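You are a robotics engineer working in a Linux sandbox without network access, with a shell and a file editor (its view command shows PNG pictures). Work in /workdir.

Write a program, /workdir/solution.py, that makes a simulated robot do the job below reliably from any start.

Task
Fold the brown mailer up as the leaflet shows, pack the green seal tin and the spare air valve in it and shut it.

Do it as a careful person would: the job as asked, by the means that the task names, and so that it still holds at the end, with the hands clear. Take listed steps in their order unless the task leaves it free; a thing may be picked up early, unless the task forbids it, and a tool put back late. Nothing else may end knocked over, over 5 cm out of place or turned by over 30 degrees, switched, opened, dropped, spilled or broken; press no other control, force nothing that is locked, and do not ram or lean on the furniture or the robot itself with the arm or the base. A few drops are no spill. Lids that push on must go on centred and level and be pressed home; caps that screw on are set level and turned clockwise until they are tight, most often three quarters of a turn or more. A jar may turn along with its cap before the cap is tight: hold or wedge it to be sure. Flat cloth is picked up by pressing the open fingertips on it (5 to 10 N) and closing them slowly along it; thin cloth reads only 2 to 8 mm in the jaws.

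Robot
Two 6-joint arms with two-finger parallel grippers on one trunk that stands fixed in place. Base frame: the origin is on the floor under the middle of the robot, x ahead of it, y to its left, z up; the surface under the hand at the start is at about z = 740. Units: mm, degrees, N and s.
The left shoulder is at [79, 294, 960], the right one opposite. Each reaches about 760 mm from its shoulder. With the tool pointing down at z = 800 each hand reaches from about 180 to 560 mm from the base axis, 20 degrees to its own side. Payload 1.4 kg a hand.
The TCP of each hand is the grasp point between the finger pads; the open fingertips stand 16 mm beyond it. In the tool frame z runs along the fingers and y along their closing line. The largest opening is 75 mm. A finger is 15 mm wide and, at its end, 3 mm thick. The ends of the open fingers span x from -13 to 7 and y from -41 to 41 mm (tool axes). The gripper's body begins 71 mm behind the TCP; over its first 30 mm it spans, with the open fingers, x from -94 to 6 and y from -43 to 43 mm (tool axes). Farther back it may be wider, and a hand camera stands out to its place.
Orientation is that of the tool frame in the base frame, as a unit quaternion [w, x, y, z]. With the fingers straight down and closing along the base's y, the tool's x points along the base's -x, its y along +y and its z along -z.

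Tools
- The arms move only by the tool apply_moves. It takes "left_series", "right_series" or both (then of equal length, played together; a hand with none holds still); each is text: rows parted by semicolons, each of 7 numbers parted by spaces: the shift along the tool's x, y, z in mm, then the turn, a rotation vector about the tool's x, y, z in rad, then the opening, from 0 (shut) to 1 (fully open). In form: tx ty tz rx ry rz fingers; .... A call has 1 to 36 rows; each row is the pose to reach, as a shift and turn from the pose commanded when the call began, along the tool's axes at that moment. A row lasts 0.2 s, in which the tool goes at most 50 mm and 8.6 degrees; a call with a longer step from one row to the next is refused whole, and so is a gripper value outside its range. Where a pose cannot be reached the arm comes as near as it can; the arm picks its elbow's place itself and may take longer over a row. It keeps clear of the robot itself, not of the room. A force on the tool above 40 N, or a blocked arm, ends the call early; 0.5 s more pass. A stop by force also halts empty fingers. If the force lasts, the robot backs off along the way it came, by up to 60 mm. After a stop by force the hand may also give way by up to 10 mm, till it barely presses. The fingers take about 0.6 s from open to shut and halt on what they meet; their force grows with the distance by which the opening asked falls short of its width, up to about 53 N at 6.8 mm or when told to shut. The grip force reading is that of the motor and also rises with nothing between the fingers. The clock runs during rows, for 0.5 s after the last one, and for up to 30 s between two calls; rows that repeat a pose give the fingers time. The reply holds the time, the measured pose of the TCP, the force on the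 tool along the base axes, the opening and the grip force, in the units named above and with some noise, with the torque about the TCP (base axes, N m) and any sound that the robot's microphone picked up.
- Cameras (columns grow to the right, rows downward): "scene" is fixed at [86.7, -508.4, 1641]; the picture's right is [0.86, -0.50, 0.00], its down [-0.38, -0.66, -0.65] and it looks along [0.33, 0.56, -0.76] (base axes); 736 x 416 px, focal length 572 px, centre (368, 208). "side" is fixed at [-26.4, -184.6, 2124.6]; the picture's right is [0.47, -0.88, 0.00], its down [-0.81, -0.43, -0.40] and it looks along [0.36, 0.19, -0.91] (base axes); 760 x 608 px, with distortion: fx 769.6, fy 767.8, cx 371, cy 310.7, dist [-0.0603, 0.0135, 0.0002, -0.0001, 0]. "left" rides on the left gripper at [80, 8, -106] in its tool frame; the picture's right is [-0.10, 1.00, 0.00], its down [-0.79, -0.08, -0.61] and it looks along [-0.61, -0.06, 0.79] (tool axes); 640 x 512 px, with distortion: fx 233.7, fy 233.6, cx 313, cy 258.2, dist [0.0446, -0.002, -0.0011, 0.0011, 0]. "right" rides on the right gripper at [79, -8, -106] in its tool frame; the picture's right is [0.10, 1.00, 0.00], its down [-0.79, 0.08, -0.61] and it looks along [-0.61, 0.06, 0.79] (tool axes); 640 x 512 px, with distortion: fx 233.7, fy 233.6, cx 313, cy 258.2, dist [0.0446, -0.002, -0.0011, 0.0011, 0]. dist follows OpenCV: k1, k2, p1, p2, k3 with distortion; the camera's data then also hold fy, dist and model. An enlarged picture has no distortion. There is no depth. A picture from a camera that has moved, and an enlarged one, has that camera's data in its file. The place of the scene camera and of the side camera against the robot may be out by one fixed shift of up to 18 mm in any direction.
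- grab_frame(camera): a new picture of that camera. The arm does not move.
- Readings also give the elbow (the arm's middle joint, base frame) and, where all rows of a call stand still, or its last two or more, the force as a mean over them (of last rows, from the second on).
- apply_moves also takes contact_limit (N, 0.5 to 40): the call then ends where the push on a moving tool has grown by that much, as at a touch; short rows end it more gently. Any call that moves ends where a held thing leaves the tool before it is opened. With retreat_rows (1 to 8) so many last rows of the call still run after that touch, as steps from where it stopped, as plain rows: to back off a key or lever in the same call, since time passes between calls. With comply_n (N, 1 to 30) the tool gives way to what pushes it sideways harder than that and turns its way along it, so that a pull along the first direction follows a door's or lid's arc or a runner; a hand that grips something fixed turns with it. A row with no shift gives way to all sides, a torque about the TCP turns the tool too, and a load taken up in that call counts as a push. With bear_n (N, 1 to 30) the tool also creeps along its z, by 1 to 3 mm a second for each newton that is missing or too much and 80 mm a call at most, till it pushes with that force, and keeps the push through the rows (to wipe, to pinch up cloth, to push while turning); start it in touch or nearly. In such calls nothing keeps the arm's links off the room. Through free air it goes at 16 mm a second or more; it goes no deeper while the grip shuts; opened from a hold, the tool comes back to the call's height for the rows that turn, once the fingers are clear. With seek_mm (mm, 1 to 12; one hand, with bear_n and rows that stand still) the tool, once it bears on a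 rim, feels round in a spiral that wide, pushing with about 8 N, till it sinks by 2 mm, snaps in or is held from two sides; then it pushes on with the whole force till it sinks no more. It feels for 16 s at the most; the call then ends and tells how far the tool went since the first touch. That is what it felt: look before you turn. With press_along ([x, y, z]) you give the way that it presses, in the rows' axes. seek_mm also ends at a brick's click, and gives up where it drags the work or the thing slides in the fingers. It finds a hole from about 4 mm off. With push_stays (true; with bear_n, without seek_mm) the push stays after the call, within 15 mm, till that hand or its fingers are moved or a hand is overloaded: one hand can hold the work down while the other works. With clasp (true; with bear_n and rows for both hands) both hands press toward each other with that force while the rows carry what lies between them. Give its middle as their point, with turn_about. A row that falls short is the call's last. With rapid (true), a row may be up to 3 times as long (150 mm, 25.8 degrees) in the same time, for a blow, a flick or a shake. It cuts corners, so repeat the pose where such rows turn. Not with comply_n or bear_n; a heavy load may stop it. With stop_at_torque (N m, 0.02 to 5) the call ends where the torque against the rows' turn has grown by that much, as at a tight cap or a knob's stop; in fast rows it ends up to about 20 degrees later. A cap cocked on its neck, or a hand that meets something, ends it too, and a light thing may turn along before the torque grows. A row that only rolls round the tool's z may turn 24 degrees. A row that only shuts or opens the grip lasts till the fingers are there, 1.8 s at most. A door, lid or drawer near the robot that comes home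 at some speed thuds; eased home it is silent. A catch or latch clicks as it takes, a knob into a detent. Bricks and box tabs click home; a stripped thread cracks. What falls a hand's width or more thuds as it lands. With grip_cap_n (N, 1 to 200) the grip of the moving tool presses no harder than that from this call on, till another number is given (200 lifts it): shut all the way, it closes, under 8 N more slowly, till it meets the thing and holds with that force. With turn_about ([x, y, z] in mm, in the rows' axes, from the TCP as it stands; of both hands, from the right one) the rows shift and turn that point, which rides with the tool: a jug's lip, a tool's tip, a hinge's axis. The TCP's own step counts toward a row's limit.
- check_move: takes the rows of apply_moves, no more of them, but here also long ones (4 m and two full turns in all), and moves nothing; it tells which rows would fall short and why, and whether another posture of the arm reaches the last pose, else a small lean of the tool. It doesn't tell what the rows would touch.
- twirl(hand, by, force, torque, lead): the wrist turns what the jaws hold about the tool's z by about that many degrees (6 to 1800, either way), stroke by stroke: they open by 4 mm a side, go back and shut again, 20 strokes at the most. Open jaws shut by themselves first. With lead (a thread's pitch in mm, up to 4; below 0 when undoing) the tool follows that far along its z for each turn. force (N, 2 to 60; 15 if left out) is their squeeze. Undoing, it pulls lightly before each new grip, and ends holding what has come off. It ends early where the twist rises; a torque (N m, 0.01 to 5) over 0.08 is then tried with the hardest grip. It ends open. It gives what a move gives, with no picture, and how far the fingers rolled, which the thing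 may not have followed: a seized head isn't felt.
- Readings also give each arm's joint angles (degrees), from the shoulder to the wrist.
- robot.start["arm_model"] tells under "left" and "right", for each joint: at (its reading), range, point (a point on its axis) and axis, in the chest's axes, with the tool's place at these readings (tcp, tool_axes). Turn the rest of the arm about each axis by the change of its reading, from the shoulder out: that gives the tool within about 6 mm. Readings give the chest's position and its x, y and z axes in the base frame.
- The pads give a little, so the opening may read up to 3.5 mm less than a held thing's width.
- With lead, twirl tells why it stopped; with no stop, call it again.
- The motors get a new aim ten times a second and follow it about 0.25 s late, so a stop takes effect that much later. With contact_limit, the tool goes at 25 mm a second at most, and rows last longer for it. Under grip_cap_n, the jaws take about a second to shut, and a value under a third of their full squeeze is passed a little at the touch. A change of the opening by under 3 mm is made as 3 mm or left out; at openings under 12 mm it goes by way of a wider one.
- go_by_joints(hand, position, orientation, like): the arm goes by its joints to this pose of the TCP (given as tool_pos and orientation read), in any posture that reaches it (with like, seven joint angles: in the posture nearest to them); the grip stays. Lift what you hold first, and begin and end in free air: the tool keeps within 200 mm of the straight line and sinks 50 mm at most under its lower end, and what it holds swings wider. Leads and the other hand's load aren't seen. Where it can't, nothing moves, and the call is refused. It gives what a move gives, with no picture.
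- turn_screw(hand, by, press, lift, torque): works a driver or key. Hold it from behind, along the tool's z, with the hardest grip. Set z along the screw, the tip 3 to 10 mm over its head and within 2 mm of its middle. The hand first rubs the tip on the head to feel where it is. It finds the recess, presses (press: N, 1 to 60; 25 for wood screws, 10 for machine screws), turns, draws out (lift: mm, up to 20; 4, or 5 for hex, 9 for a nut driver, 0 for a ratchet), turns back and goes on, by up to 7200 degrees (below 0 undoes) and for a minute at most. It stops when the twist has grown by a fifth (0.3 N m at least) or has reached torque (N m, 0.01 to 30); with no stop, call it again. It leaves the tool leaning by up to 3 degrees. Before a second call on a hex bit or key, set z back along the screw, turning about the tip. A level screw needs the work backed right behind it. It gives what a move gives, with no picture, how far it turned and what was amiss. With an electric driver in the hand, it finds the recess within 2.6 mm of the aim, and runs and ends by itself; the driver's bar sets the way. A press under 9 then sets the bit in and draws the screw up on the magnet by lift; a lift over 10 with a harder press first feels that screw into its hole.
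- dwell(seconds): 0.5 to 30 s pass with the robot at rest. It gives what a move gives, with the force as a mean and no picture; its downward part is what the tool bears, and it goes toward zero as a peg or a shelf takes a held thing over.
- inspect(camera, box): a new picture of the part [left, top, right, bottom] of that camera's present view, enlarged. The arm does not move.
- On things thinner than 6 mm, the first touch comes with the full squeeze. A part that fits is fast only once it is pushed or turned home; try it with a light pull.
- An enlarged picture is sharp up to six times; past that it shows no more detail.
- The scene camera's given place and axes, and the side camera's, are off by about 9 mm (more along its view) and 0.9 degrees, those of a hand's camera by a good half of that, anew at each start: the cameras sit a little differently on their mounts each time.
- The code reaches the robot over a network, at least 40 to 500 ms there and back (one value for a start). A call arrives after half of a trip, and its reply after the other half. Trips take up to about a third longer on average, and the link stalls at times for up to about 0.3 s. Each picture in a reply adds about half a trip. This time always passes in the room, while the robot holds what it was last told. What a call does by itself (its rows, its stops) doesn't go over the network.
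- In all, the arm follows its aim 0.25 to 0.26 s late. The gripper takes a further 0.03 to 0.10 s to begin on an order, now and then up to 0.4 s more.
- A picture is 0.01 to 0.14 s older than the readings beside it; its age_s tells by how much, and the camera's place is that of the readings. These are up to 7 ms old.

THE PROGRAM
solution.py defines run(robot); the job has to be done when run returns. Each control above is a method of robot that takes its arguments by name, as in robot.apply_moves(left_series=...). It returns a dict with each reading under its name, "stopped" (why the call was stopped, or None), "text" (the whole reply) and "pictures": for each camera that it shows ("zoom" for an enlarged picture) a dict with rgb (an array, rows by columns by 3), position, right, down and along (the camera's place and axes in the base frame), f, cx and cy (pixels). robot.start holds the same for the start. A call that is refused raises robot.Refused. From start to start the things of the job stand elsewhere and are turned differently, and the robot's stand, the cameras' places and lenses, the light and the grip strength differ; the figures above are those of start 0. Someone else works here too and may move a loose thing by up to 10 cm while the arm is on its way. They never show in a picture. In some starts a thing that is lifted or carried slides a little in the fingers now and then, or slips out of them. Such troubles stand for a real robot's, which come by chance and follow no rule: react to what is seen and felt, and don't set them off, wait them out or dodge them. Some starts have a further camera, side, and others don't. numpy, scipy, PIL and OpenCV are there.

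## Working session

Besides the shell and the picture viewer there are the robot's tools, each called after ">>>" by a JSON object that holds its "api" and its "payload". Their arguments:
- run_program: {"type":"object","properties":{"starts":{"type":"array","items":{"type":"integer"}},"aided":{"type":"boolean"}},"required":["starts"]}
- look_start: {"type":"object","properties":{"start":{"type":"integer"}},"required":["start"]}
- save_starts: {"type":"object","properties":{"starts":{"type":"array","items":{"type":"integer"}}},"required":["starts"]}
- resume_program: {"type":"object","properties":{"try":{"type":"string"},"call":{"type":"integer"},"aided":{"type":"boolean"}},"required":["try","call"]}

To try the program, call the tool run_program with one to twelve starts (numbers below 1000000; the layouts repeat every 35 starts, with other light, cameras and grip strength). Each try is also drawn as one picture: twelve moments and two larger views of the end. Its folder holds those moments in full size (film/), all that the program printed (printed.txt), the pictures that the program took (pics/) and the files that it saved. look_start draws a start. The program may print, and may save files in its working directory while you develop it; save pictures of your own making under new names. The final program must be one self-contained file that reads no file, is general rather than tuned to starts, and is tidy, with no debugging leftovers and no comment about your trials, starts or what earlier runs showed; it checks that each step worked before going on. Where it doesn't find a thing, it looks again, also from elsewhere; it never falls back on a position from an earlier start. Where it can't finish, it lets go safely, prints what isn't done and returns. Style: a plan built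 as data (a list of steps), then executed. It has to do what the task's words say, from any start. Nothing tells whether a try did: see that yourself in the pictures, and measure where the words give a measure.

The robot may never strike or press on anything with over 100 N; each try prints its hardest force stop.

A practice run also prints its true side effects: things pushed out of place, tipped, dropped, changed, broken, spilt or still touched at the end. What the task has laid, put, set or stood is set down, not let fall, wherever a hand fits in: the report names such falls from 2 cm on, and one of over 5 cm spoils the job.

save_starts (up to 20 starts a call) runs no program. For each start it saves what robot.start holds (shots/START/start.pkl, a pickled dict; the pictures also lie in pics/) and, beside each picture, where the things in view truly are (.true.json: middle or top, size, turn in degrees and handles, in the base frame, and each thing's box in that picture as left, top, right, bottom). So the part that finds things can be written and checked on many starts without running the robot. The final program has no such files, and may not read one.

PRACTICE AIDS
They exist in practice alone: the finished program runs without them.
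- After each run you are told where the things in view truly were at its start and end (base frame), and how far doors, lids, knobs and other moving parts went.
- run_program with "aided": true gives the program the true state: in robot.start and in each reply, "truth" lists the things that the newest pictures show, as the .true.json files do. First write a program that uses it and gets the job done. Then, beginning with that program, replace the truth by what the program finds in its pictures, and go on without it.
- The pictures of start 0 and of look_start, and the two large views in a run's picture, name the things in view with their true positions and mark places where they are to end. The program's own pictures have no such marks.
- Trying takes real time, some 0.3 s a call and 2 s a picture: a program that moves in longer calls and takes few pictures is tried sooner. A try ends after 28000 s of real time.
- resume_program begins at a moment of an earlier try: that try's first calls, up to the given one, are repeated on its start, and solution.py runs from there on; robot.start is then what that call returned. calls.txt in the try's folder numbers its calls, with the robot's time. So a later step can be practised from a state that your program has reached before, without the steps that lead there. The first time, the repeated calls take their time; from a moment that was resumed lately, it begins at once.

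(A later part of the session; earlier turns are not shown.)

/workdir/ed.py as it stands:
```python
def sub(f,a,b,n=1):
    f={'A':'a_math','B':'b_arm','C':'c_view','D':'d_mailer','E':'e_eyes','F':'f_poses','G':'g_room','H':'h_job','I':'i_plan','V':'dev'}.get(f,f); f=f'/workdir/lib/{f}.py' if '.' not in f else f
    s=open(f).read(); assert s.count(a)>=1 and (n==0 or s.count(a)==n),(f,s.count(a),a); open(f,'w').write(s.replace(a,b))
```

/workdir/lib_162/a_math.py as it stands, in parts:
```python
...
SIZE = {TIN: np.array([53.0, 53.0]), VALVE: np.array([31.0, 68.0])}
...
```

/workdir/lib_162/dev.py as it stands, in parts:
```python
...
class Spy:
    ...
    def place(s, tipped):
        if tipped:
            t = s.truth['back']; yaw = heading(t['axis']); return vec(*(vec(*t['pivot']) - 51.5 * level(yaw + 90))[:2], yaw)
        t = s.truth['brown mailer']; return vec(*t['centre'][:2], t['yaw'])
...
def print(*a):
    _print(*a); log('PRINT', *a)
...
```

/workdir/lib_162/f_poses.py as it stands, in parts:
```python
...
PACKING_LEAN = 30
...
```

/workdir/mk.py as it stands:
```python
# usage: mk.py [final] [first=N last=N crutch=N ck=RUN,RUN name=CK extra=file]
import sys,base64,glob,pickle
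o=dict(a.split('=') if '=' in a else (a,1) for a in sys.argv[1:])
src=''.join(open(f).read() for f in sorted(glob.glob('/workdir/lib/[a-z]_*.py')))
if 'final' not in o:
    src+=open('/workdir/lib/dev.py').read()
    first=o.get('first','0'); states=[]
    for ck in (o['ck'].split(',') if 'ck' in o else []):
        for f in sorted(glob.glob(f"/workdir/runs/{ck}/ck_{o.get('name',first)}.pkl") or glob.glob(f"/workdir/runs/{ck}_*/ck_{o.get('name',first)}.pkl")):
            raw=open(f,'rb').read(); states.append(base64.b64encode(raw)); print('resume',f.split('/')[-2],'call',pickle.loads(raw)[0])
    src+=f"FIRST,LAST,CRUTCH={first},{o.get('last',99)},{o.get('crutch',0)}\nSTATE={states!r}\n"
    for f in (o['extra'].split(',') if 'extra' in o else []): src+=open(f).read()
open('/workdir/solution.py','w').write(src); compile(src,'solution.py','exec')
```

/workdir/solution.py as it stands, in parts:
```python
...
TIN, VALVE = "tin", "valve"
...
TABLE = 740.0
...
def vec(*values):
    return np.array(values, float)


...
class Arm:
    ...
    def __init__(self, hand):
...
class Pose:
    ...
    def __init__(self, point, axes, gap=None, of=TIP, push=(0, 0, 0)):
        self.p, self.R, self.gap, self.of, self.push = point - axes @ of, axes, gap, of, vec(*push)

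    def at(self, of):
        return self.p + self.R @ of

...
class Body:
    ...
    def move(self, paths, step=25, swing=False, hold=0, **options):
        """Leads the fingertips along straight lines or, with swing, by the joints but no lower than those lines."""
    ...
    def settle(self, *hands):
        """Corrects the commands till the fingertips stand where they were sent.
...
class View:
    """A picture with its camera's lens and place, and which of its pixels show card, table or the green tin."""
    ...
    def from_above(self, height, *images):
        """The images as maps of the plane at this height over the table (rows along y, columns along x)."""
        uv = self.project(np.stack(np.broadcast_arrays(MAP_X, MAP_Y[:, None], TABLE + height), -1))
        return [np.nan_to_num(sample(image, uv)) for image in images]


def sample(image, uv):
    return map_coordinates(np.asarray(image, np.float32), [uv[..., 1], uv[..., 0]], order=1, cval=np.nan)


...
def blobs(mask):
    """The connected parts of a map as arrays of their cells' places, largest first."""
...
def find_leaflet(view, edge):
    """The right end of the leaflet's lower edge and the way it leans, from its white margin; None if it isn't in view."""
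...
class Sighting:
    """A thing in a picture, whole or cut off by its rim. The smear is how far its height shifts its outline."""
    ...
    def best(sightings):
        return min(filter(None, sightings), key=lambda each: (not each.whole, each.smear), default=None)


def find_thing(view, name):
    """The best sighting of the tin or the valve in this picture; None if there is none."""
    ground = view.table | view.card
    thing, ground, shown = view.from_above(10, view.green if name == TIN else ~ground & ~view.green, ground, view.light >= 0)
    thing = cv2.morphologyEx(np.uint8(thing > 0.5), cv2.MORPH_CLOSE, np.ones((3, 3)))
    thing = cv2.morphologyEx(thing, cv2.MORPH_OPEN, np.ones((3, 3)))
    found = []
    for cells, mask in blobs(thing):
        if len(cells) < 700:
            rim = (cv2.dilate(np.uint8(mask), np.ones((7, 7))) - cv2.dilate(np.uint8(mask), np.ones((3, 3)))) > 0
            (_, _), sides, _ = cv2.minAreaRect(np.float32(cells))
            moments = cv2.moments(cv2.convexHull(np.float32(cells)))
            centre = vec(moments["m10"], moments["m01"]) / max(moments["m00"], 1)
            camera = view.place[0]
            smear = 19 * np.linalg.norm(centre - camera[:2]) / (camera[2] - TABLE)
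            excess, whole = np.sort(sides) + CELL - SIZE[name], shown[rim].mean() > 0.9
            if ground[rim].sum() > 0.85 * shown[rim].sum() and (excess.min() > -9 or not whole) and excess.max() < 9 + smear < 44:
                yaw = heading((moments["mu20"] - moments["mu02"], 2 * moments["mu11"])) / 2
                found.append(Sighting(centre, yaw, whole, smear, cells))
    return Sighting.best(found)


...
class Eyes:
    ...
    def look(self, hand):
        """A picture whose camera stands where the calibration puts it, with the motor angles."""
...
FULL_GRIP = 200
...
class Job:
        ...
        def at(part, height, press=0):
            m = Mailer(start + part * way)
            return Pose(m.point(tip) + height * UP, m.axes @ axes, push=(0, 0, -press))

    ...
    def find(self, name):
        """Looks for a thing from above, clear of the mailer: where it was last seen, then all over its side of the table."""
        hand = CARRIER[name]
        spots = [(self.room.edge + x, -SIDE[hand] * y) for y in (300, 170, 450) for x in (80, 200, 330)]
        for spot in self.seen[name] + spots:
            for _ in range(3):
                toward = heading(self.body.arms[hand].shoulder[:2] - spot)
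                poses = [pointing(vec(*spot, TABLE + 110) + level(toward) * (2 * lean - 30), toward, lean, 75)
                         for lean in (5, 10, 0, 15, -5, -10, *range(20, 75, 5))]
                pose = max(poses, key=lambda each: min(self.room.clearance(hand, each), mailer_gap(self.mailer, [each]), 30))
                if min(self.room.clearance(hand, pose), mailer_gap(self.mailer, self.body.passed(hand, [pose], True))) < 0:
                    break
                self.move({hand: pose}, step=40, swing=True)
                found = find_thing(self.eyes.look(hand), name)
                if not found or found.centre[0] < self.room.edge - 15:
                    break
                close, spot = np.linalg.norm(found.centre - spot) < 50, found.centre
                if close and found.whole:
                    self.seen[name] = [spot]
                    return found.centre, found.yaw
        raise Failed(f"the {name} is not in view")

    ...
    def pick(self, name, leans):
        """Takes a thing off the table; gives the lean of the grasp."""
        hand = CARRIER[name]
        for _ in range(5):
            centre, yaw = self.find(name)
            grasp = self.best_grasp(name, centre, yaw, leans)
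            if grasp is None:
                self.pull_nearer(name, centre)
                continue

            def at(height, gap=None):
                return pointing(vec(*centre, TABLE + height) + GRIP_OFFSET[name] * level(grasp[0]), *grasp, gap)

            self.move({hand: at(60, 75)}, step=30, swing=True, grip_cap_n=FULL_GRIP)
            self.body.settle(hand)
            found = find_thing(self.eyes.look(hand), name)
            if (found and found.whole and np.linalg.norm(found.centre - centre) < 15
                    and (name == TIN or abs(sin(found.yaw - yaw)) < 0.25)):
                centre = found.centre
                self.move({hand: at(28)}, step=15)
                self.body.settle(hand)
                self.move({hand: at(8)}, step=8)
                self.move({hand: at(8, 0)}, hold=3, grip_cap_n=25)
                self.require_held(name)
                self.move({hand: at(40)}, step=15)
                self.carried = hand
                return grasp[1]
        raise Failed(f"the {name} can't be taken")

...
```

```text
truly, at the start (base frame, mm): brown mailer middle [275.0, 27.0, 741.0], turned -107.0 degrees; green seal tin middle [394.0, 297.0, 748.0], turned 74.0 degrees; brown mailer inside top [279.0, 26.0, 743.0], turned -107.0 degrees; spare air valve middle [466.0, -250.0, 749.0], turned 15.0 degrees; brown mailer right back ear middle [319.0, -104.0, 741.0], turned to 0.0 degrees (shut 90.0, open 0.0); brown mailer left back ear middle [384.0, 112.0, 741.0], turned to 0.0 degrees (shut 90.0, open 0.0); brown mailer left wall top middle [321.0, 178.0, 741.0], turned to -0.0 degrees (shut 90.0, open 0.0); brown mailer left outer wall middle [311.0, 146.0, 741.0], turned to -0.0 degrees (shut 90.0, open 0.0); brown mailer left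 inner wall middle [330.0, 210.0, 741.0], turned to -0.0 degrees (shut 90.0, open 0.0); brown mailer right lid wing middle [400.0, -120.0, 741.0], turned to 0.0 degrees (shut 90.0, open 0.0); brown mailer right outer wall middle [239.0, -91.0, 741.0], turned to -0.0 degrees (shut 90.0, open 0.0); brown mailer right wall top middle [229.0, -124.0, 741.0], turned to -0.0 degrees (shut 90.0, open 0.0); brown mailer back wall middle [353.0, 3.0, 741.0], turned to -0.0 degrees (shut 90.0, open 0.0); brown mailer right inner wall middle [219.0, -155.0, 741.0], turned to -0.0 degrees (shut 90.0, open 0.0); brown mailer left lid wing middle [460.0, 80.0, 741.0], turned to 0.0 degrees (shut 90.0, open 0.0); brown mailer lid middle [430.0, -20.0, 741.0], turned to -0.0 degrees (shut 90.0, open 0.0)
truly, at the end (base frame, mm): brown mailer middle [435.0, 3.0, 741.0], turned -109.0 degrees; green seal tin middle [443.0, 28.0, 751.0], turned 53.0 degrees; brown mailer inside top [439.0, 2.0, 743.0], turned -109.0 degrees; spare air valve middle [428.0, -32.0, 752.0], turned -18.0 degrees; brown mailer right wall top middle [407.0, -82.0, 803.0], turned to 83.3 degrees (shut 90.0, open 0.0); brown mailer right outer wall middle [406.0, -85.0, 772.0], turned to 89.6 degrees (shut 90.0, open 0.0); brown mailer right front ear middle [379.0, -73.0, 771.0], turned to 89.4 degrees (shut 90.0, open 0.0); brown mailer right inner wall middle [408.0, -79.0, 774.0], turned to 96.0 degrees (shut 90.0, open 0.0); brown mailer right lid wing middle [411.0, -73.0, 778.0], turned to 93.6 degrees (shut 90.0, open 0.0); brown mailer right back ear middle [434.0, -91.0, 770.0], turned to 89.5 degrees (shut 90.0, open 0.0); brown mailer left front ear middle [436.0, 98.0, 771.0], turned to 89.5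 degrees (shut 90.0, open 0.0); brown mailer left wall top middle [464.0, 89.0, 803.0], turned to 80.7 degrees (shut 90.0, open 0.0); brown mailer left outer wall middle [465.0, 92.0, 772.0], turned to 89.6 degrees (shut 90.0, open 0.0); brown mailer left inner wall middle [463.0, 85.0, 774.0], turned to 98.5 degrees (shut 90.0, open 0.0); brown mailer left lid wing middle [462.0, 79.0, 778.0], turned to 95.1 degrees (shut 90.0, open 0.0); brown mailer front wall middle [386.0, 20.0, 772.0], turned to 89.2 degrees (shut 90.0, open 0.0)
truly, parts that move: brown mailer right back ear turns from 90 (shut) to 0 (open) degrees: 0 at the start, -0.1 to 147.5 on the way, 89.5 at the end; brown mailer left back ear turns from 90 (shut) to 0 (open) degrees: 0 at the start, -0.2 to 158.2 on the way, 89.5 at the end; brown mailer left wall top turns from 90 (shut) to 0 (open) degrees: -0 at the start, -0 to 99.4 on the way, 80.7 at the end; brown mailer left outer wall turns from 90 (shut) to 0 (open) degrees: -0 at the start, -1.4 to 90.4 on the way, 89.6 at the end; brown mailer left inner wall turns from 90 (shut) to 0 (open) degrees: -0 at the start, -0 to 112.1 on the way, 98.5 at the end; brown mailer right lid wing turns from 90 (shut) to 0 (open) degrees: 0 at the start, 0 to 159.6 on the way, 93.6 at the end; brown mailer right outer wall turns from 90 (shut) to 0 (open) degrees: -0 at the start, -1.9 to 90.4 on the way, 89.6 at the end; brown mailer right wall top turns from 90 (shut) to 0 (open) degrees: -0 at the start, -0.1 to 99.1 on the way, 83.3 at the end
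The mailer is folded, packed and shut.

start 140: the program ran to its end; ended at 811 s after 537 calls; force stops 0; side effects: none; picture: runs/165_start140/film.png
truly, at the start (base frame, mm): brown mailer middle [430.0, 29.0, 741.0], turned -123.0 degrees; green seal tin middle [399.0, 383.0, 748.0], turned 162.0 degrees; brown mailer inside top [433.0, 27.0, 743.0], turned -123.0 degrees; spare air valve middle [585.0, -223.0, 749.0], turned 81.0 degrees; brown mailer left front ear middle [423.0, 168.0, 741.0], turned to -0.0 degrees (shut 90.0, open 0.0); brown mailer front wall middle [361.0, 74.0, 741.0], turned to 0.0 degrees (shut 90.0, open 0.0); brown mailer left outer wall middle [497.0, 133.0, 741.0], turned to -0.0 degrees (shut 90.0, open 0.0); brown mailer left wall top middle [515.0, 162.0, 741.0], turned to -0.0 degrees (shut 90.0, open 0.0); brown mailer left inner wall middle [533.0, 190.0, 741.0], turned to -0.0 degrees (shut 90.0, open 0.0); brown mailer right front ear middle [301.0, -21.0, 741.0], turned to -0.0 degrees (shut 90.0, open 0.0); brown mailer left back ear middle [558.0, 80.0, 741.0], turned to 0.0 degrees (shut 90.0, open 0.0); brown mailer back wall middle [499.0, -15.0, 741.0], turned to -0.0 degrees (shut 90.0, open 0.0); brown mailer right outer wall middle [362.0, -75.0, 741.0], turned to -0.0 degrees (shut 90.0, open 0.0); brown mailer right wall top middle [344.0, -103.0, 741.0], turned to -0.0 degrees (shut 90.0, open 0.0); brown mailer right back ear middle [436.0, -109.0, 741.0], turned to 0.0 degrees (shut 90.0, open 0.0); leaflet middle [645.0, 404.0, 873.0], turned -76.0 degrees
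truly, at the end (base frame, mm): brown mailer middle [429.0, -10.0, 741.0], turned -112.0 degrees; green seal tin middle [438.0, 13.0, 751.0], turned 139.0 degrees; brown mailer inside top [432.0, -11.0, 743.0], turned -112.0 degrees; spare air valve middle [416.0, -40.0, 752.0], turned -21.0 degrees; brown mailer right wall top middle [395.0, -93.0, 803.0], turned to 82.6 degrees (shut 90.0, open 0.0); brown mailer right outer wall middle [394.0, -96.0, 772.0], turned to 89.6 degrees (shut 90.0, open 0.0); brown mailer right front ear middle [368.0, -82.0, 771.0], turned to 89.5 degrees (shut 90.0, open 0.0); brown mailer right inner wall middle [396.0, -90.0, 774.0], turned to 96.6 degrees (shut 90.0, open 0.0); brown mailer right lid wing middle [400.0, -85.0, 778.0], turned to 94.3 degrees (shut 90.0, open 0.0); brown mailer right back ear middle [421.0, -104.0, 770.0], turned to 89.5 degrees (shut 90.0, open 0.0); brown mailer left front ear middle [435.0, 85.0, 771.0], turned to 89.5 degrees (shut 90.0, open 0.0); brown mailer left wall top middle [462.0, 74.0, 803.0], turned to 80.6 degrees (shut 90.0, open 0.0); brown mailer left outer wall middle [464.0, 77.0, 772.0], turned to 89.6 degrees (shut 90.0, open 0.0); brown mailer left inner wall middle [461.0, 71.0, 774.0], turned to 98.7 degrees (shut 90.0, open 0.0); brown mailer left lid wing middle [460.0, 64.0, 778.0], turned to 94.4 degrees (shut 90.0, open 0.0); brown mailer front wall middle [381.0, 10.0, 772.0], turned to 89.2 degrees (shut 90.0, open 0.0)
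truly, parts that move: brown mailer left front ear turns from 90 (shut) to 0 (open) degrees: -0 at the start, -19.3 to 165.4 on the way, 89.5 at the end; brown mailer front wall turns from 90 (shut) to 0 (open) degrees: 0 at the start, -4.3 to 145.1 on the way, 89.2 at the end; brown mailer left outer wall turns from 90 (shut) to 0 (open) degrees: -0 at the start, -1.3 to 90.4 on the way, 89.6 at the end; brown mailer left wall top turns from 90 (shut) to 0 (open) degrees: -0 at the start, -0 to 99.3 on the way, 80.6 at the end; brown mailer left inner wall turns from 90 (shut) to 0 (open) degrees: -0 at the start, -0 to 110.8 on the way, 98.7 at the end; brown mailer right front ear turns from 90 (shut) to 0 (open) degrees: -0 at the start, -19.3 to 164.7 on the way, 89.5 at the end; brown mailer left back ear turns from 90 (shut) to 0 (open) degrees: 0 at the start, -0.2 to 158.7 on the way, 89.5 at the end; brown mailer back wall turns from 90 (shut) to 0 (open) degrees: -0 at the start, -0 to 137 on the way, 91.2 at the end
raise the left side: the side wall is not in the jaws
The mailer is folded, packed and shut.
```

```bash
cd /workdir; for s in 131 132 137; do ls runs/165_start$s/pics | grep png | wc -l; ls runs/165_start$s/pics | grep png | tail -12 | tr '\n' ' '; echo; done; sed -n 1,60p lib/c_view.py; sed -n 296,306p lib/h_job.py; cat lib/e_eyes.py | sed -n 1,40p
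python3 - <<'EOF'
from PIL import Image
import glob
def sheet(s,idx,out):
    fs=sorted(glob.glob(f'/workdir/runs/165_start{s}/pics/*.png'))
    fs=[fs[i] for i in idx]; print([f.split('/')[-1] for f in fs])
    W=Image.new('RGB',(480*4,384*((len(fs)+3)//4)))
    for i,f in enumerate(fs): W.paste(Image.open(f).convert('RGB').resize((480,384)),(480*(i%4),384*(i//4)))
    W.save(out)
import re
fs=sorted(glob.glob('/workdir/runs/165_start131/pics/*.png'))
sheet(131,[-4,-3,-2,-1],'/tmp/s131.png')
sheet(132,list(range(-12,0)),'/tmp/s132.png')
sheet(137,list(range(-8,0)),'/tmp/s137.png')
EOF
```

```text
73
161_right.png 163_right.png 166_right.png 168_right.png 170_right.png 172_right.png 175_right.png 177_right.png 179_left.png 180_right.png 182_left.png 185_left.png 
174
555_right.png 557_right.png 561_right.png 564_right.png 566_right.png 568_right.png 570_right.png 572_right.png 574_right.png 576_right.png 578_right.png 580_right.png 
81
256_right.png 261_right.png 263_right.png 270_right.png 272_right.png 278_right.png 280_right.png 287_right.png 289_right.png 294_right.png 296_right.png 303_right.png 
# ---------------------------------------------------------------- pictures

CELL = 3.0
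MAP_X, MAP_Y = np.arange(0, 950, CELL), np.arange(-800, 800, CELL)
LEAFLET_WIDTH, LEAFLET_HEIGHT, LEAFLET_LEAN = 420, 297, 27
MOUNT_SPREAD = vec(5, 5, 5, 0.5, 0.5, 0.5)
FINGER_DEPTH = vec(1.7, 0, -2.9, 0, 0, 0)
FINGER_SLANT = vec((-10.8, 10.9), (-14.6, 6.9), (-20.1, -0.1), (-25.8, -9.1), (-32.3, -19.1), (-38.2, -28.1), (-43.1, -35.1))
FINGER_BACK = vec((2.4, 11.9), (3.6, 4.9), (5.0, -3.1), (6.4, -11.1), (9.5, -19.1), (13.7, -29.1), (17.8, -39.1), (21.5, -48.1))


class View:
    """A picture with its camera's lens and place, and which of its pixels show card, table or the green tin."""

    def __init__(self, picture):
        self.focal = vec(picture["f"], picture.get("fy", picture["f"]))
        self.centre = vec(picture["cx"], picture["cy"])
        self.dist = vec(*picture.get("dist", (0, 0, 0, 0, 0)))
        u, _, v = np.linalg.svd(np.c_[picture["right"], picture["down"], picture["along"]])
        self.place, self.doubt = (vec(*picture["position"]), u @ v), 1.0
        red, green, blue = cv2.split(cv2.GaussianBlur(np.asarray(picture["rgb"], np.float32), (0, 0), 0.6))
        tint = (red - blue) / (red + blue + 20)
        self.tint = tint - np.median(tint[abs(tint - 0.02) < 0.1])
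        self.warmth = self.tint * (red + blue + 20)
        self.light = np.maximum(np.maximum(red, green), blue)
        self.green = (2 * green - red - blue) / (2 * green + red + blue + 40) > 0.08
        self.card = (self.tint > 0.09) & ~self.green
        self.table = (self.tint < -0.08) & (self.tint > -0.36) & ~self.green
        self.evidence = np.select([self.card, self.table], [1.0, -1.0], -0.1).astype(np.float32)

    def project(self, points, place=None):
        p, R = place or self.place
        local = (points - p) @ R
        depth = np.maximum(local[..., 2], 1e-3)
        x, y = np.clip(local[..., 0] / depth, -2.5, 2.5), np.clip(local[..., 1] / depth, -2.5, 2.5)
        k1, k2, p1, p2, k3 = self.dist
        r2 = x * x + y * y
        k = 1 + r2 * (k1 + r2 * (k2 + r2 * k3))
        bent = x * k + 2 * p1 * x * y + p2 * (r2 + 2 * x * x), y * k + p1 * (r2 + 2 * y * y) + 2 * p2 * x * y
        return np.stack(bent, -1) * self.focal + self.centre

    def normals(self, points, tangents, place=None):
        uv = self.project(points, place)
        along = unit(self.project(points + tangents, place) - uv)
        return uv, np.c_[-along[:, 1], along[:, 0]]

    def from_above(self, height, *images):
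        """The images as maps of the plane at this height over the table (rows along y, columns along x)."""
        uv = self.project(np.stack(np.broadcast_arrays(MAP_X, MAP_Y[:, None], TABLE + height), -1))
        return [np.nan_to_num(sample(image, uv)) for image in images]


def sample(image, uv):
    return map_coordinates(np.asarray(image, np.float32), [uv[..., 1], uv[..., 0]], order=1, cval=np.nan)


def peaks(scores, offsets, least):
    """For each row, the offset of its best score to a part of a step, and whether it counts."""
    scores = np.nan_to_num(scores)
    best = scores.argmax(1)
        self.move({hand: [at(leans[0], *row) for row in stroke]}, step=8)
        self.seen[name] = [goal]

    def pick(self, name, leans):
        """Takes a thing off the table; gives the lean of the grasp."""
        hand = CARRIER[name]
        for _ in range(5):
            centre, yaw = self.find(name)
            grasp = self.best_grasp(name, centre, yaw, leans)
            if grasp is None:
                self.pull_nearer(name, centre)
# ---------------------------------------------------------------- the hands' cameras

class Eyes:
    """Takes pictures with the hands' cameras and calibrates the arms on the flat blank."""

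    def __init__(self, body):
        self.body = body
        self.nominal = {}
        self.sightings = []

    def grab(self, camera):
        return View(self.body.robot.grab_frame(camera=camera)["pictures"][camera])

    def look(self, hand):
        """A picture whose camera stands where the calibration puts it, with the motor angles."""
        view, arm = self.grab(hand), self.body.arms[hand]
        place, axes = view.place
        if hand not in self.nominal:
            p, R = self.body.reading(hand)
            self.nominal[hand] = R.T @ (place - p), R.T @ axes
        R = axes @ self.nominal[hand][1].T
        view.q = arm.solve(place - R @ self.nominal[hand][0], R)
        view.place, view.doubt = self.camera(hand, view.q), 1 + np.linalg.norm(arm.push) / 15
        return view

    def camera(self, hand, q, calibration=None):
        arm = self.body.arms[hand]
        p, R = arm.true_pose(q, calibration)
        offset, axes = displaced(self.nominal[hand], arm.mount)
        return p + R @ offset, R @ axes

    def find_mount(self, hand, view):
        mount = fit_mount(view, self.nominal[hand], self.body.gap(hand))
        if mount is not None:
            self.body.arms[hand].mount = mount
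            view.place = self.camera(hand, view.q)
        return mount is not None

    def sight_blank(self, hand, view, blank):
        """Adds one picture of the flat blank to the calibration, and corrects the blank's place."""
['179_left.png', '180_right.png', '182_left.png', '185_left.png']
['555_right.png', '557_right.png', '561_right.png', '564_right.png', '566_right.png', '568_right.png', '570_right.png', '572_right.png', '574_right.png', '576_right.png', '578_right.png', '580_right.png']
['272_right.png', '278_right.png', '280_right.png', '287_right.png', '289_right.png', '294_right.png', '296_right.png', '303_right.png']
```

View /tmp/s131.png

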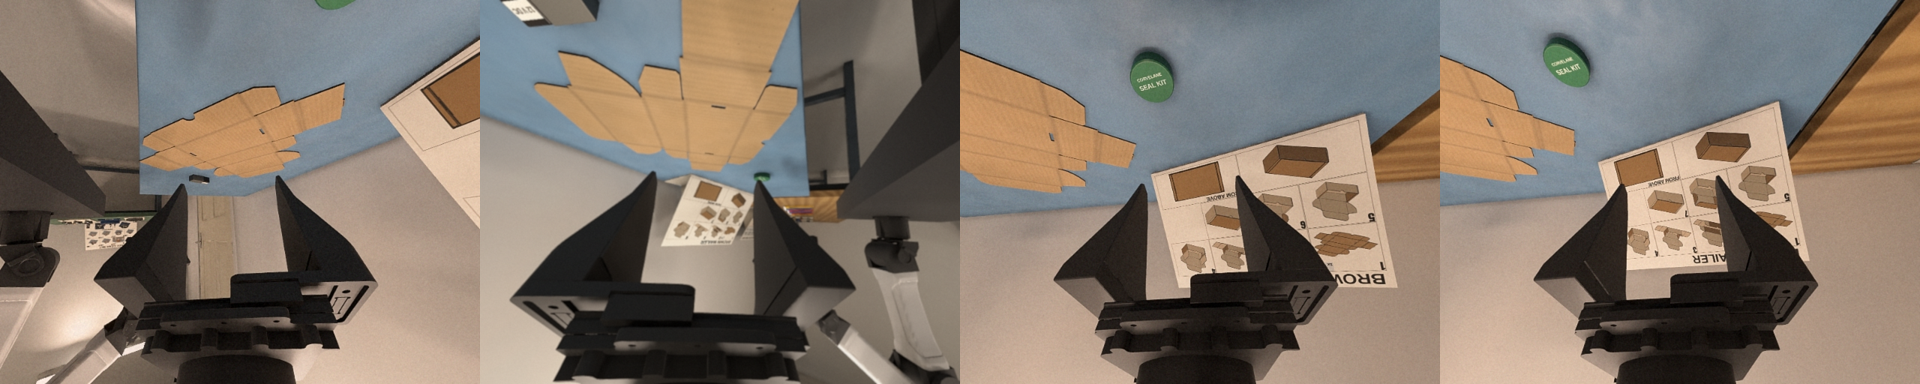

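View /tmp/s132.png

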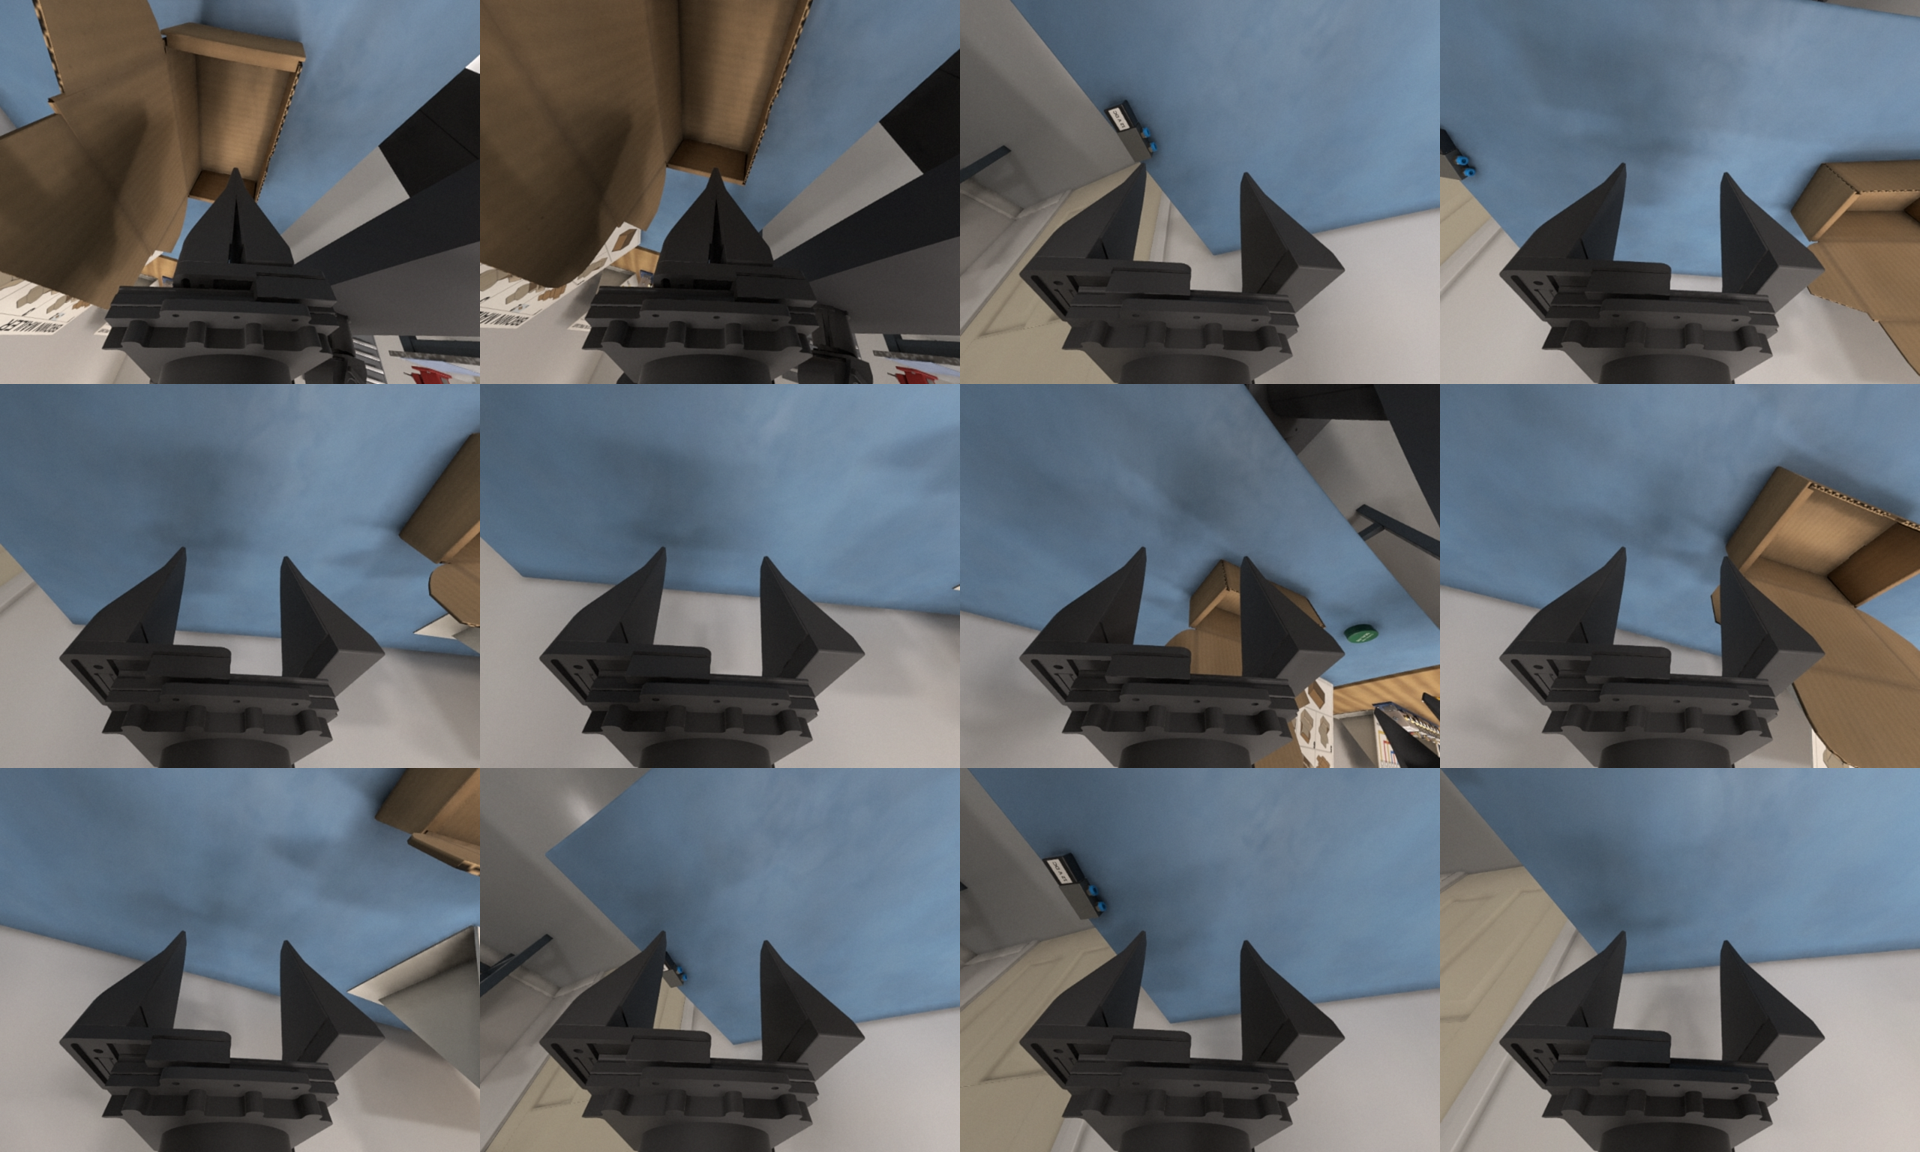

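View /tmp/s137.png

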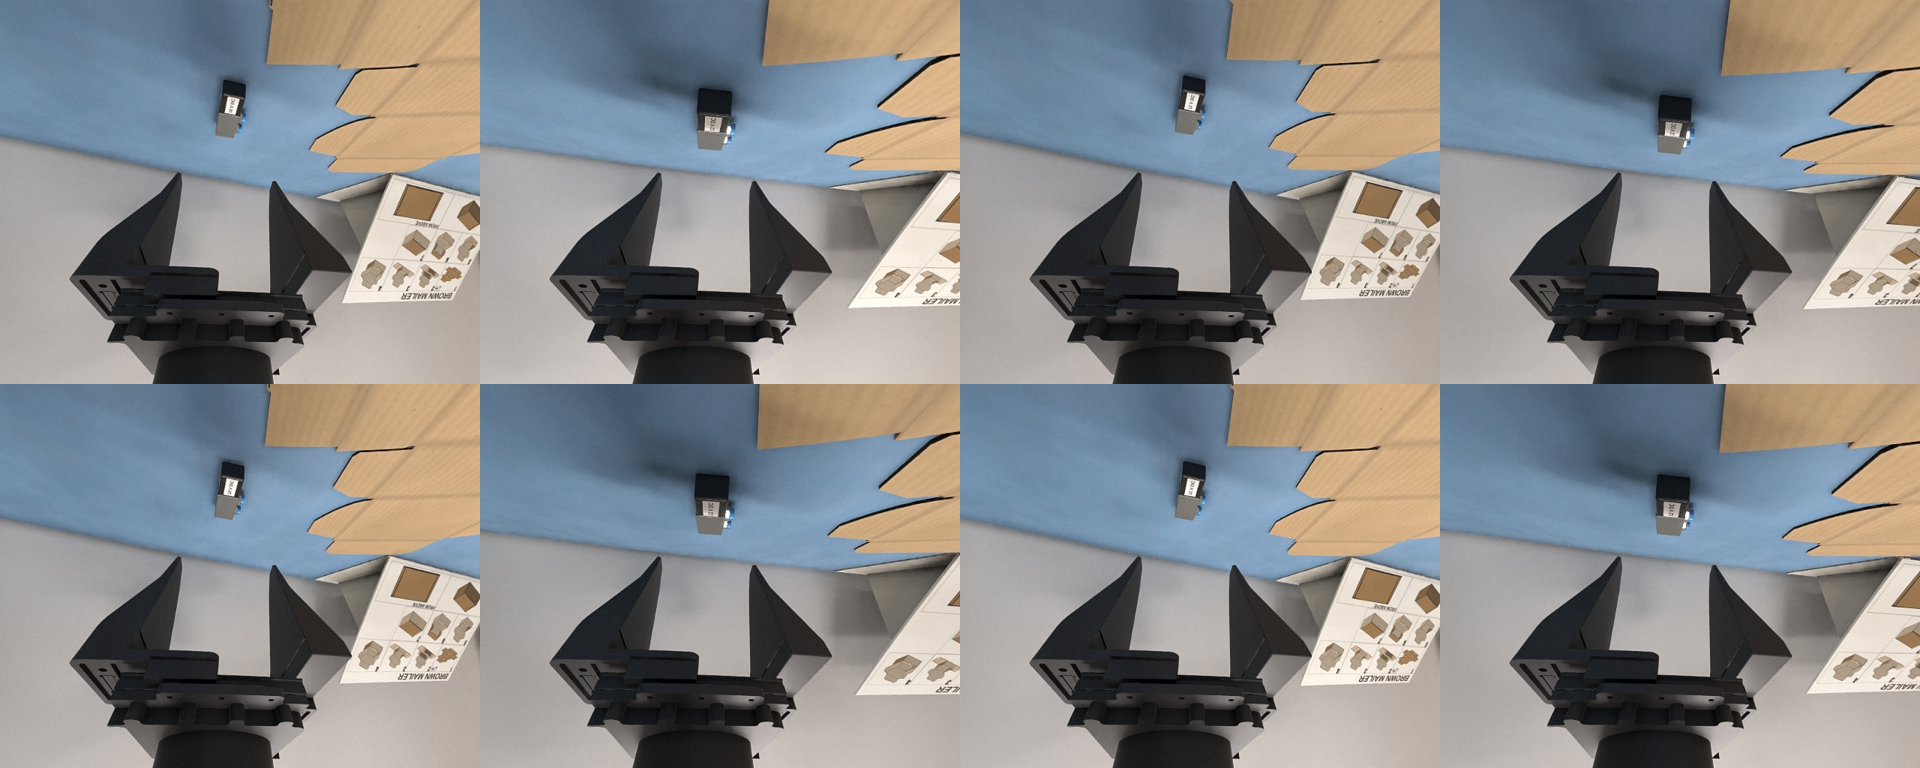

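```bash
cd /workdir; cat > /tmp/d.py <<'EOF'
import sys,json,glob
sys.path.insert(0,'/workdir')
import numpy as np, cv2
from PIL import Image
from solution import *
def load(f):
    d=json.load(open(f.replace('.png','.json'))); d['rgb']=np.array(Image.open(f).convert('RGB')); return View(d)
EOF
cat > /tmp/d1.py <<'EOF'
exec(open('/tmp/d.py').read())
out=[]
for f in ['131/pics/182_left','131/pics/185_left','132/pics/561_right','132/pics/578_right']:
    v=load(f'/workdir/runs/165_start{f}.png')
    im=np.zeros(v.card.shape+(3,),np.uint8); im[v.card]=(200,130,50); im[v.table]=(60,110,200); out.append(im[::2,::2])
    print(f, v.place[0].round(), 'tint pct',np.percentile(v.tint,[5,25,50,75,95]).round(3))
    if '131' in f:
        print([find_leaflet(v,e) for e in (230,260,290,320)])
        for name,(x,y) in dict(paper=(535,175),card=(60,130),table=(350,60),wall=(60,420),grip=(320,420)).items(): print('  ',name,v.tint[y,x].round(3),v.light[y,x].round())
Image.fromarray(np.hstack(out)).save('/tmp/m.png')
for n in (296,303,289,294):
    v=load(f'/workdir/runs/165_start137/pics/{n}_right.png'); s=find_thing(v,VALVE)
    print(n,v.place[0].round(), s and (s.centre.round(),round(s.yaw),s.whole,round(s.smear)), 19*np.linalg.norm(vec(664,-114)-v.place[0][:2])/(v.place[0][2]-TABLE))
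for f in sorted(glob.glob('/workdir/runs/165_start132/pics/*right.png'))[12:22]:
    s=find_thing(load(f),VALVE); print(f[-14:], s and s.centre.round())
EOF
python3 /tmp/d1.py
```

```text
131/pics/182_left [243. 245. 980.] tint pct [-0.042 -0.014  0.172  0.19   0.369]
[None, None, None, None]
   paper 0.183 207.0
   card 0.358 199.0
   table -0.015 147.0
   wall 0.173 188.0
   grip 0.192 30.0
131/pics/185_left [ 245.  339. 1022.] tint pct [-0.032 -0.     0.182  0.203  0.437]
[None, None, None, None]
   paper 0.433 160.0
   card 0.365 193.0
   table -0.016 136.0
   wall 0.177 203.0
   grip 0.193 29.0
132/pics/561_right [ 330. -468.  962.] tint pct [-0.213 -0.195 -0.013  0.003  0.069]
132/pics/578_right [ 345. -419.  964.] tint pct [-0.214 -0.199 -0.023  0.001  0.072]
296 [ 506. -167.  907.] (array([ 701., -111.]), 10, np.True_, 23) 18.88700519832072
303 [ 522. -144.  831.] None 30.237378879109855
289 [ 503. -167.  910.] (array([ 701., -112.]), 10, np.True_, 23) 18.918684979417527
294 [ 522. -139.  829.] None 30.764905078905507
/060_right.png [ 462. -226.]
/067_right.png [ 467. -226.]
/081_right.png [ 401. -495.]
/088_right.png None
/091_right.png None
/105_right.png None
/107_right.png None
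/121_right.png None
/123_right.png None
/137_right.png None
```

View /tmp/m.png

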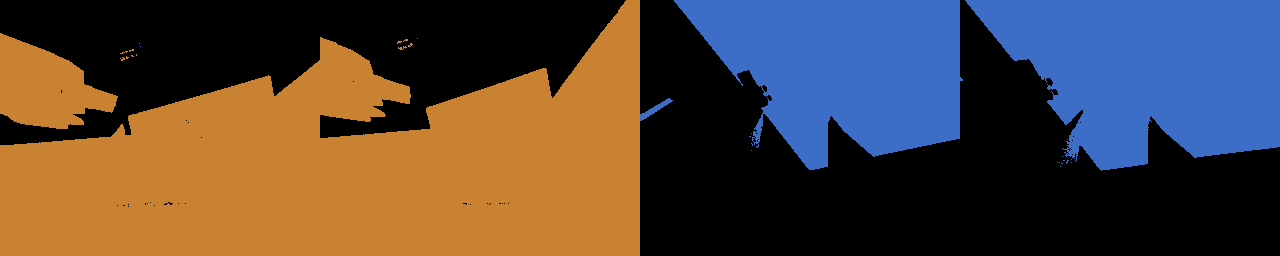

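```bash
cd /workdir; cp solution.py final_165.py; cat > /tmp/e.py <<'EOF'
from ed import sub
sub('C', '''    def __init__(self, picture):
''', '''    def __init__(self, picture, on_hand=False):
''')
sub('C', '''        self.tint = tint - np.median(tint[abs(tint - 0.02) < 0.1])
''', '''        grey = np.median(tint[GRIPPER_PATCH]) if on_hand else 0.02
        self.tint = tint - np.median(tint[abs(tint - grey) < 0.1])
''')
sub('C', '''MOUNT_SPREAD = ''', '''GRIPPER_PATCH, FINGERTIP_ROW = np.s_[400:460, 240:400], 205
MOUNT_SPREAD = ''')
sub('E', '''["pictures"][camera])''', '''["pictures"][camera], camera in HANDS)''')
sub('C', '''def find_thing(view, name):
    """The best sighting of the tin or the valve in this picture; None if there is none."""
''', '''def find_thing(view, name, at_edge=False):
    """The best sighting of the tin or the valve in this picture; None if there is none.

    A thing at the table's edge merges with what lies beyond; with at_edge, the table's hull parts the two.
    """
''')
sub('C', '''    thing = cv2.morphologyEx(np.uint8(thing > 0.5), cv2.MORPH_CLOSE, np.ones((3, 3)))
''', '''    if at_edge:
        cells, top = next(blobs(ground > 0.5), (None, ground > 2))
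        top = cv2.fillConvexPoly(np.uint8(top), cv2.convexHull(cv2.findNonZero(np.uint8(top))), 1) if top.any() else top
        shown, = view.from_above(10, np.indices(view.light.shape)[0] < FINGERTIP_ROW)
        thing, ground = thing * top, np.maximum(ground, 1 - top)
    thing = cv2.morphologyEx(np.uint8(thing > 0.5), cv2.MORPH_CLOSE, np.ones((3, 3)))
'''.replace("cells, top = next", "_, top = next"))
sub('C', '''    return Sighting.best(found)
''', '''    return Sighting.best(each for each in found if each.whole or not at_edge)
''')
sub('H', '''        for spot in self.seen[name] + spots:
''', '''        for at_edge, spot in [(at_edge, spot) for at_edge in (False, True) for spot in self.seen[name] + spots]:
''')
sub('H', '''                found = find_thing(self.eyes.look(hand), name)
                if not found or found.centre[0]''', '''                found = find_thing(self.eyes.look(hand), name, at_edge)
                if not found or found.centre[0]''')
sub('H', '''            self.move({hand: at(60, 75)}, step=30, swing=True, grip_cap_n=FULL_GRIP)
            self.body.settle(hand)
            found = find_thing(self.eyes.look(hand), name)
''', '''            self.move({hand: at(60 + 1.5 * max(0, grasp[1] - 26), 75)}, step=30, swing=True, grip_cap_n=FULL_GRIP)
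            self.body.settle(hand)
            view = self.eyes.look(hand)
            found = find_thing(view, name) or find_thing(view, name, at_edge=True)
''')
EOF
python3 -c "exec(open('/tmp/e.py').read())"; python3 mk.py final; grep -n "^PACKING_LEAN\|PACKING_LEAN =" solution.py; sed -i 's/return View(d)/return View(d,True)/' /tmp/d.py
cat > /tmp/d2.py <<'EOF'
exec(open('/tmp/d.py').read())
for f in ['131/pics/182_left','131/pics/185_left']:
    v=load(f'/workdir/runs/165_start{f}.png'); print(f,[find_leaflet(v,e) for e in (260,)])
for n in (561,564,566,568,570,572,574,576,578,580):
    v=load(f'/workdir/runs/165_start132/pics/{n}_right.png'); s=find_thing(v,VALVE,True); print(n, s and (s.centre.round(),round(s.yaw),round(s.smear)))
import random; random.seed(1)
fs=[f for f in glob.glob('/workdir/runs/16[25]_start*/pics/*.png') if 'left' in f or 'right' in f]
diffs=[]
for f in random.sample(fs,260):
    r,g,b=cv2.split(cv2.GaussianBlur(np.float32(Image.open(f).convert('RGB')),(0,0),0.6)); t=(r-b)/(r+b+20)
    old=np.median(t[abs(t-.02)<.1]); s=np.median(t[GRIPPER_PATCH]); new=np.median(t[abs(t-s)<.1]); diffs.append((round(float(new-old),3),round(float(old),3),round(float(s),3),f[14:]))
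diffs.sort(); print(diffs[:5],diffs[-7:],np.percentile([d[0] for d in diffs],[5,50,95]),sep='\n')
EOF
python3 /tmp/d2.py
```

```text
817:PACKING_LEAN = 30
131/pics/182_left [(array([648.,  55., 740.]), 16)]
131/pics/185_left [(array([642.,  46., 740.]), 14)]
561 None
564 None
566 None
568 None
570 None
572 None
574 None
576 None
578 None
580 None
[(-0.182, 0.005, -0.136, '162_start105/pics/068_right.png'), (-0.026, 0.026, -0.063, '162_start114/pics/357_left.png'), (-0.023, 0.005, -0.073, '162_start105/pics/080_right.png'), (-0.016, -0.02, -0.101, '165_start140/pics/065_right.png'), (-0.006, -0.012, -0.008, '162_start113/pics/063_right.png')]
[(0.001, 0.068, 0.063, '165_start135/pics/448_left.png'), (0.001, 0.082, 0.083, '165_start131/pics/137_right.png'), (0.002, 0.032, 0.04, '165_start134/pics/067_right.png'), (0.002, 0.072, 0.074, '165_start134/pics/526_left.png'), (0.003, 0.079, 0.083, '165_start131/pics/000_right.png'), (0.174, -0.049, 0.125, '165_start131/pics/141_left.png'), (0.175, -0.053, 0.123, '165_start131/pics/094_left.png')]
[-0.004  0.     0.001]
```

```bash
cd /workdir; cat > /tmp/e.py <<'EOF'
from ed import sub
sub('C', '''    def __init__(self, picture, on_hand=False):
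''', '''    def __init__(self, picture, grey):
''')
sub('C', '''        grey = np.median(tint[GRIPPER_PATCH]) if on_hand else 0.02
        self.tint = tint - np.median(tint[abs(tint - grey) < 0.1])
''', '''        self.grey = np.median(tint[GRIPPER_PATCH]) if grey is None else grey
        self.tint = tint - np.median(tint[abs(tint - self.grey) < 0.1])
''')
sub('E', '''        return View(self.body.robot.grab_frame(camera=camera)["pictures"][camera], camera in HANDS)
''', '''        """A new picture. The gripper in a hand camera's first one tells which tint is grey to it."""
        view = View(self.body.robot.grab_frame(camera=camera)["pictures"][camera], self.greys.get(camera))
        self.greys[camera] = view.grey
        return view
''')
sub('E', '''        self.nominal = {}
''', '''        self.nominal, self.greys = {}, {"scene": 0.02}
''')
sub('H', '''at(60 + 1.5 * max(0, grasp[1] - 26), 75)''', '''at(60 + 2 * max(0, grasp[1] - PACKING_LEAN), 75)''')
EOF
python3 -c "exec(open('/tmp/e.py').read())"; python3 mk.py final; sed -i 's/return View(d,True)/return View(d,None)/' /tmp/d.py
cat > /tmp/d3.py <<'EOF'
exec(open('/tmp/d.py').read())
print(SIZE)
out=[]
for n in (561,578):
    view=load(f'/workdir/runs/165_start132/pics/{n}_right.png')
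    ground = view.table | view.card
    thing, ground, shown = view.from_above(10, ~ground & ~view.green, ground, view.light >= 0)
    _, top = next(blobs(ground > 0.5))
    top = cv2.fillConvexPoly(np.uint8(top), cv2.convexHull(cv2.findNonZero(np.uint8(top))), 1)
    shown, = view.from_above(10, np.indices(view.light.shape)[0] < FINGERTIP_ROW)
    t=cv2.morphologyEx(cv2.morphologyEx(np.uint8(thing*top>.5),cv2.MORPH_CLOSE,np.ones((3,3))),cv2.MORPH_OPEN,np.ones((3,3)))
    for c,m in blobs(t): print(n,len(c),c.mean(0).round(),cv2.minAreaRect(np.float32(c))[1],shown[m].mean())
    out.append(np.uint8(np.dstack([t*255,shown*80,ground*255]))[30:200,70:240])
Image.fromarray(np.hstack(out)).resize((1020,510),0).save('/tmp/m.png')
d=[]
for run in sorted(glob.glob('/workdir/runs/16[25]_start*')):
    for hand in ('left','right'):
        fs=sorted(glob.glob(f'{run}/pics/*_{hand}.png')); f=[x for x in fs if not x.split('/')[-1].startswith('000')][0]
        v=load(f); r,g,b=cv2.split(cv2.GaussianBlur(np.float32(Image.open(f).convert('RGB')),(0,0),0.6)); t=(r-b)/(r+b+20)
        d.append((round(float(v.grey),3), round(float(np.median(t[abs(t-.02)<.1])),3)))
print(sorted(d))
EOF
python3 /tmp/d3.py
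```

```text
{'tin': array([53., 53.]), 'valve': array([31., 68.])}
561 2628 [ 507. -629.] (110.89332580566406, 439.45758056640625) 0.21994385
561 2039 [ 676. -466.] (147.0, 228.0) 0.0
578 1914 [ 682. -365.] (144.0, 216.0) 0.0
578 1287 [ 470. -612.] (90.06803894042969, 286.8098449707031) 0.33057773
578 501 [ 654. -626.] (56.26921081542969, 141.44216918945312) 0.0
[(-0.039, -0.035), (-0.025, -0.021), (-0.025, -0.019), (-0.022, -0.021), (-0.011, -0.006), (-0.01, -0.006), (-0.009, 0.004), (-0.008, -0.003), (-0.006, 0.0), (-0.002, 0.006), (0.0, 0.005), (0.002, 0.013), (0.005, 0.008), (0.006, 0.013), (0.007, 0.008), (0.009, 0.015), (0.011, 0.006), (0.013, 0.008), (0.013, 0.01), (0.014, 0.012), (0.014, 0.014), (0.015, 0.017), (0.017, 0.015), (0.02, 0.024), (0.021, 0.018), (0.021, 0.02), (0.021, 0.02), (0.023, 0.023), (0.024, 0.026), (0.026, 0.03), (0.027, 0.03), (0.028, 0.026), (0.028, 0.031), (0.03, 0.03), (0.03, 0.03), (0.034, 0.027), (0.035, 0.038), (0.035, 0.039), (0.038, 0.037), (0.044, 0.032), (0.044, 0.044), (0.057, 0.061), (0.058, 0.05), (0.062, 0.069), (0.066, 0.062), (0.067, 0.064), (0.083, 0.081), (0.13, 0.085)]
```

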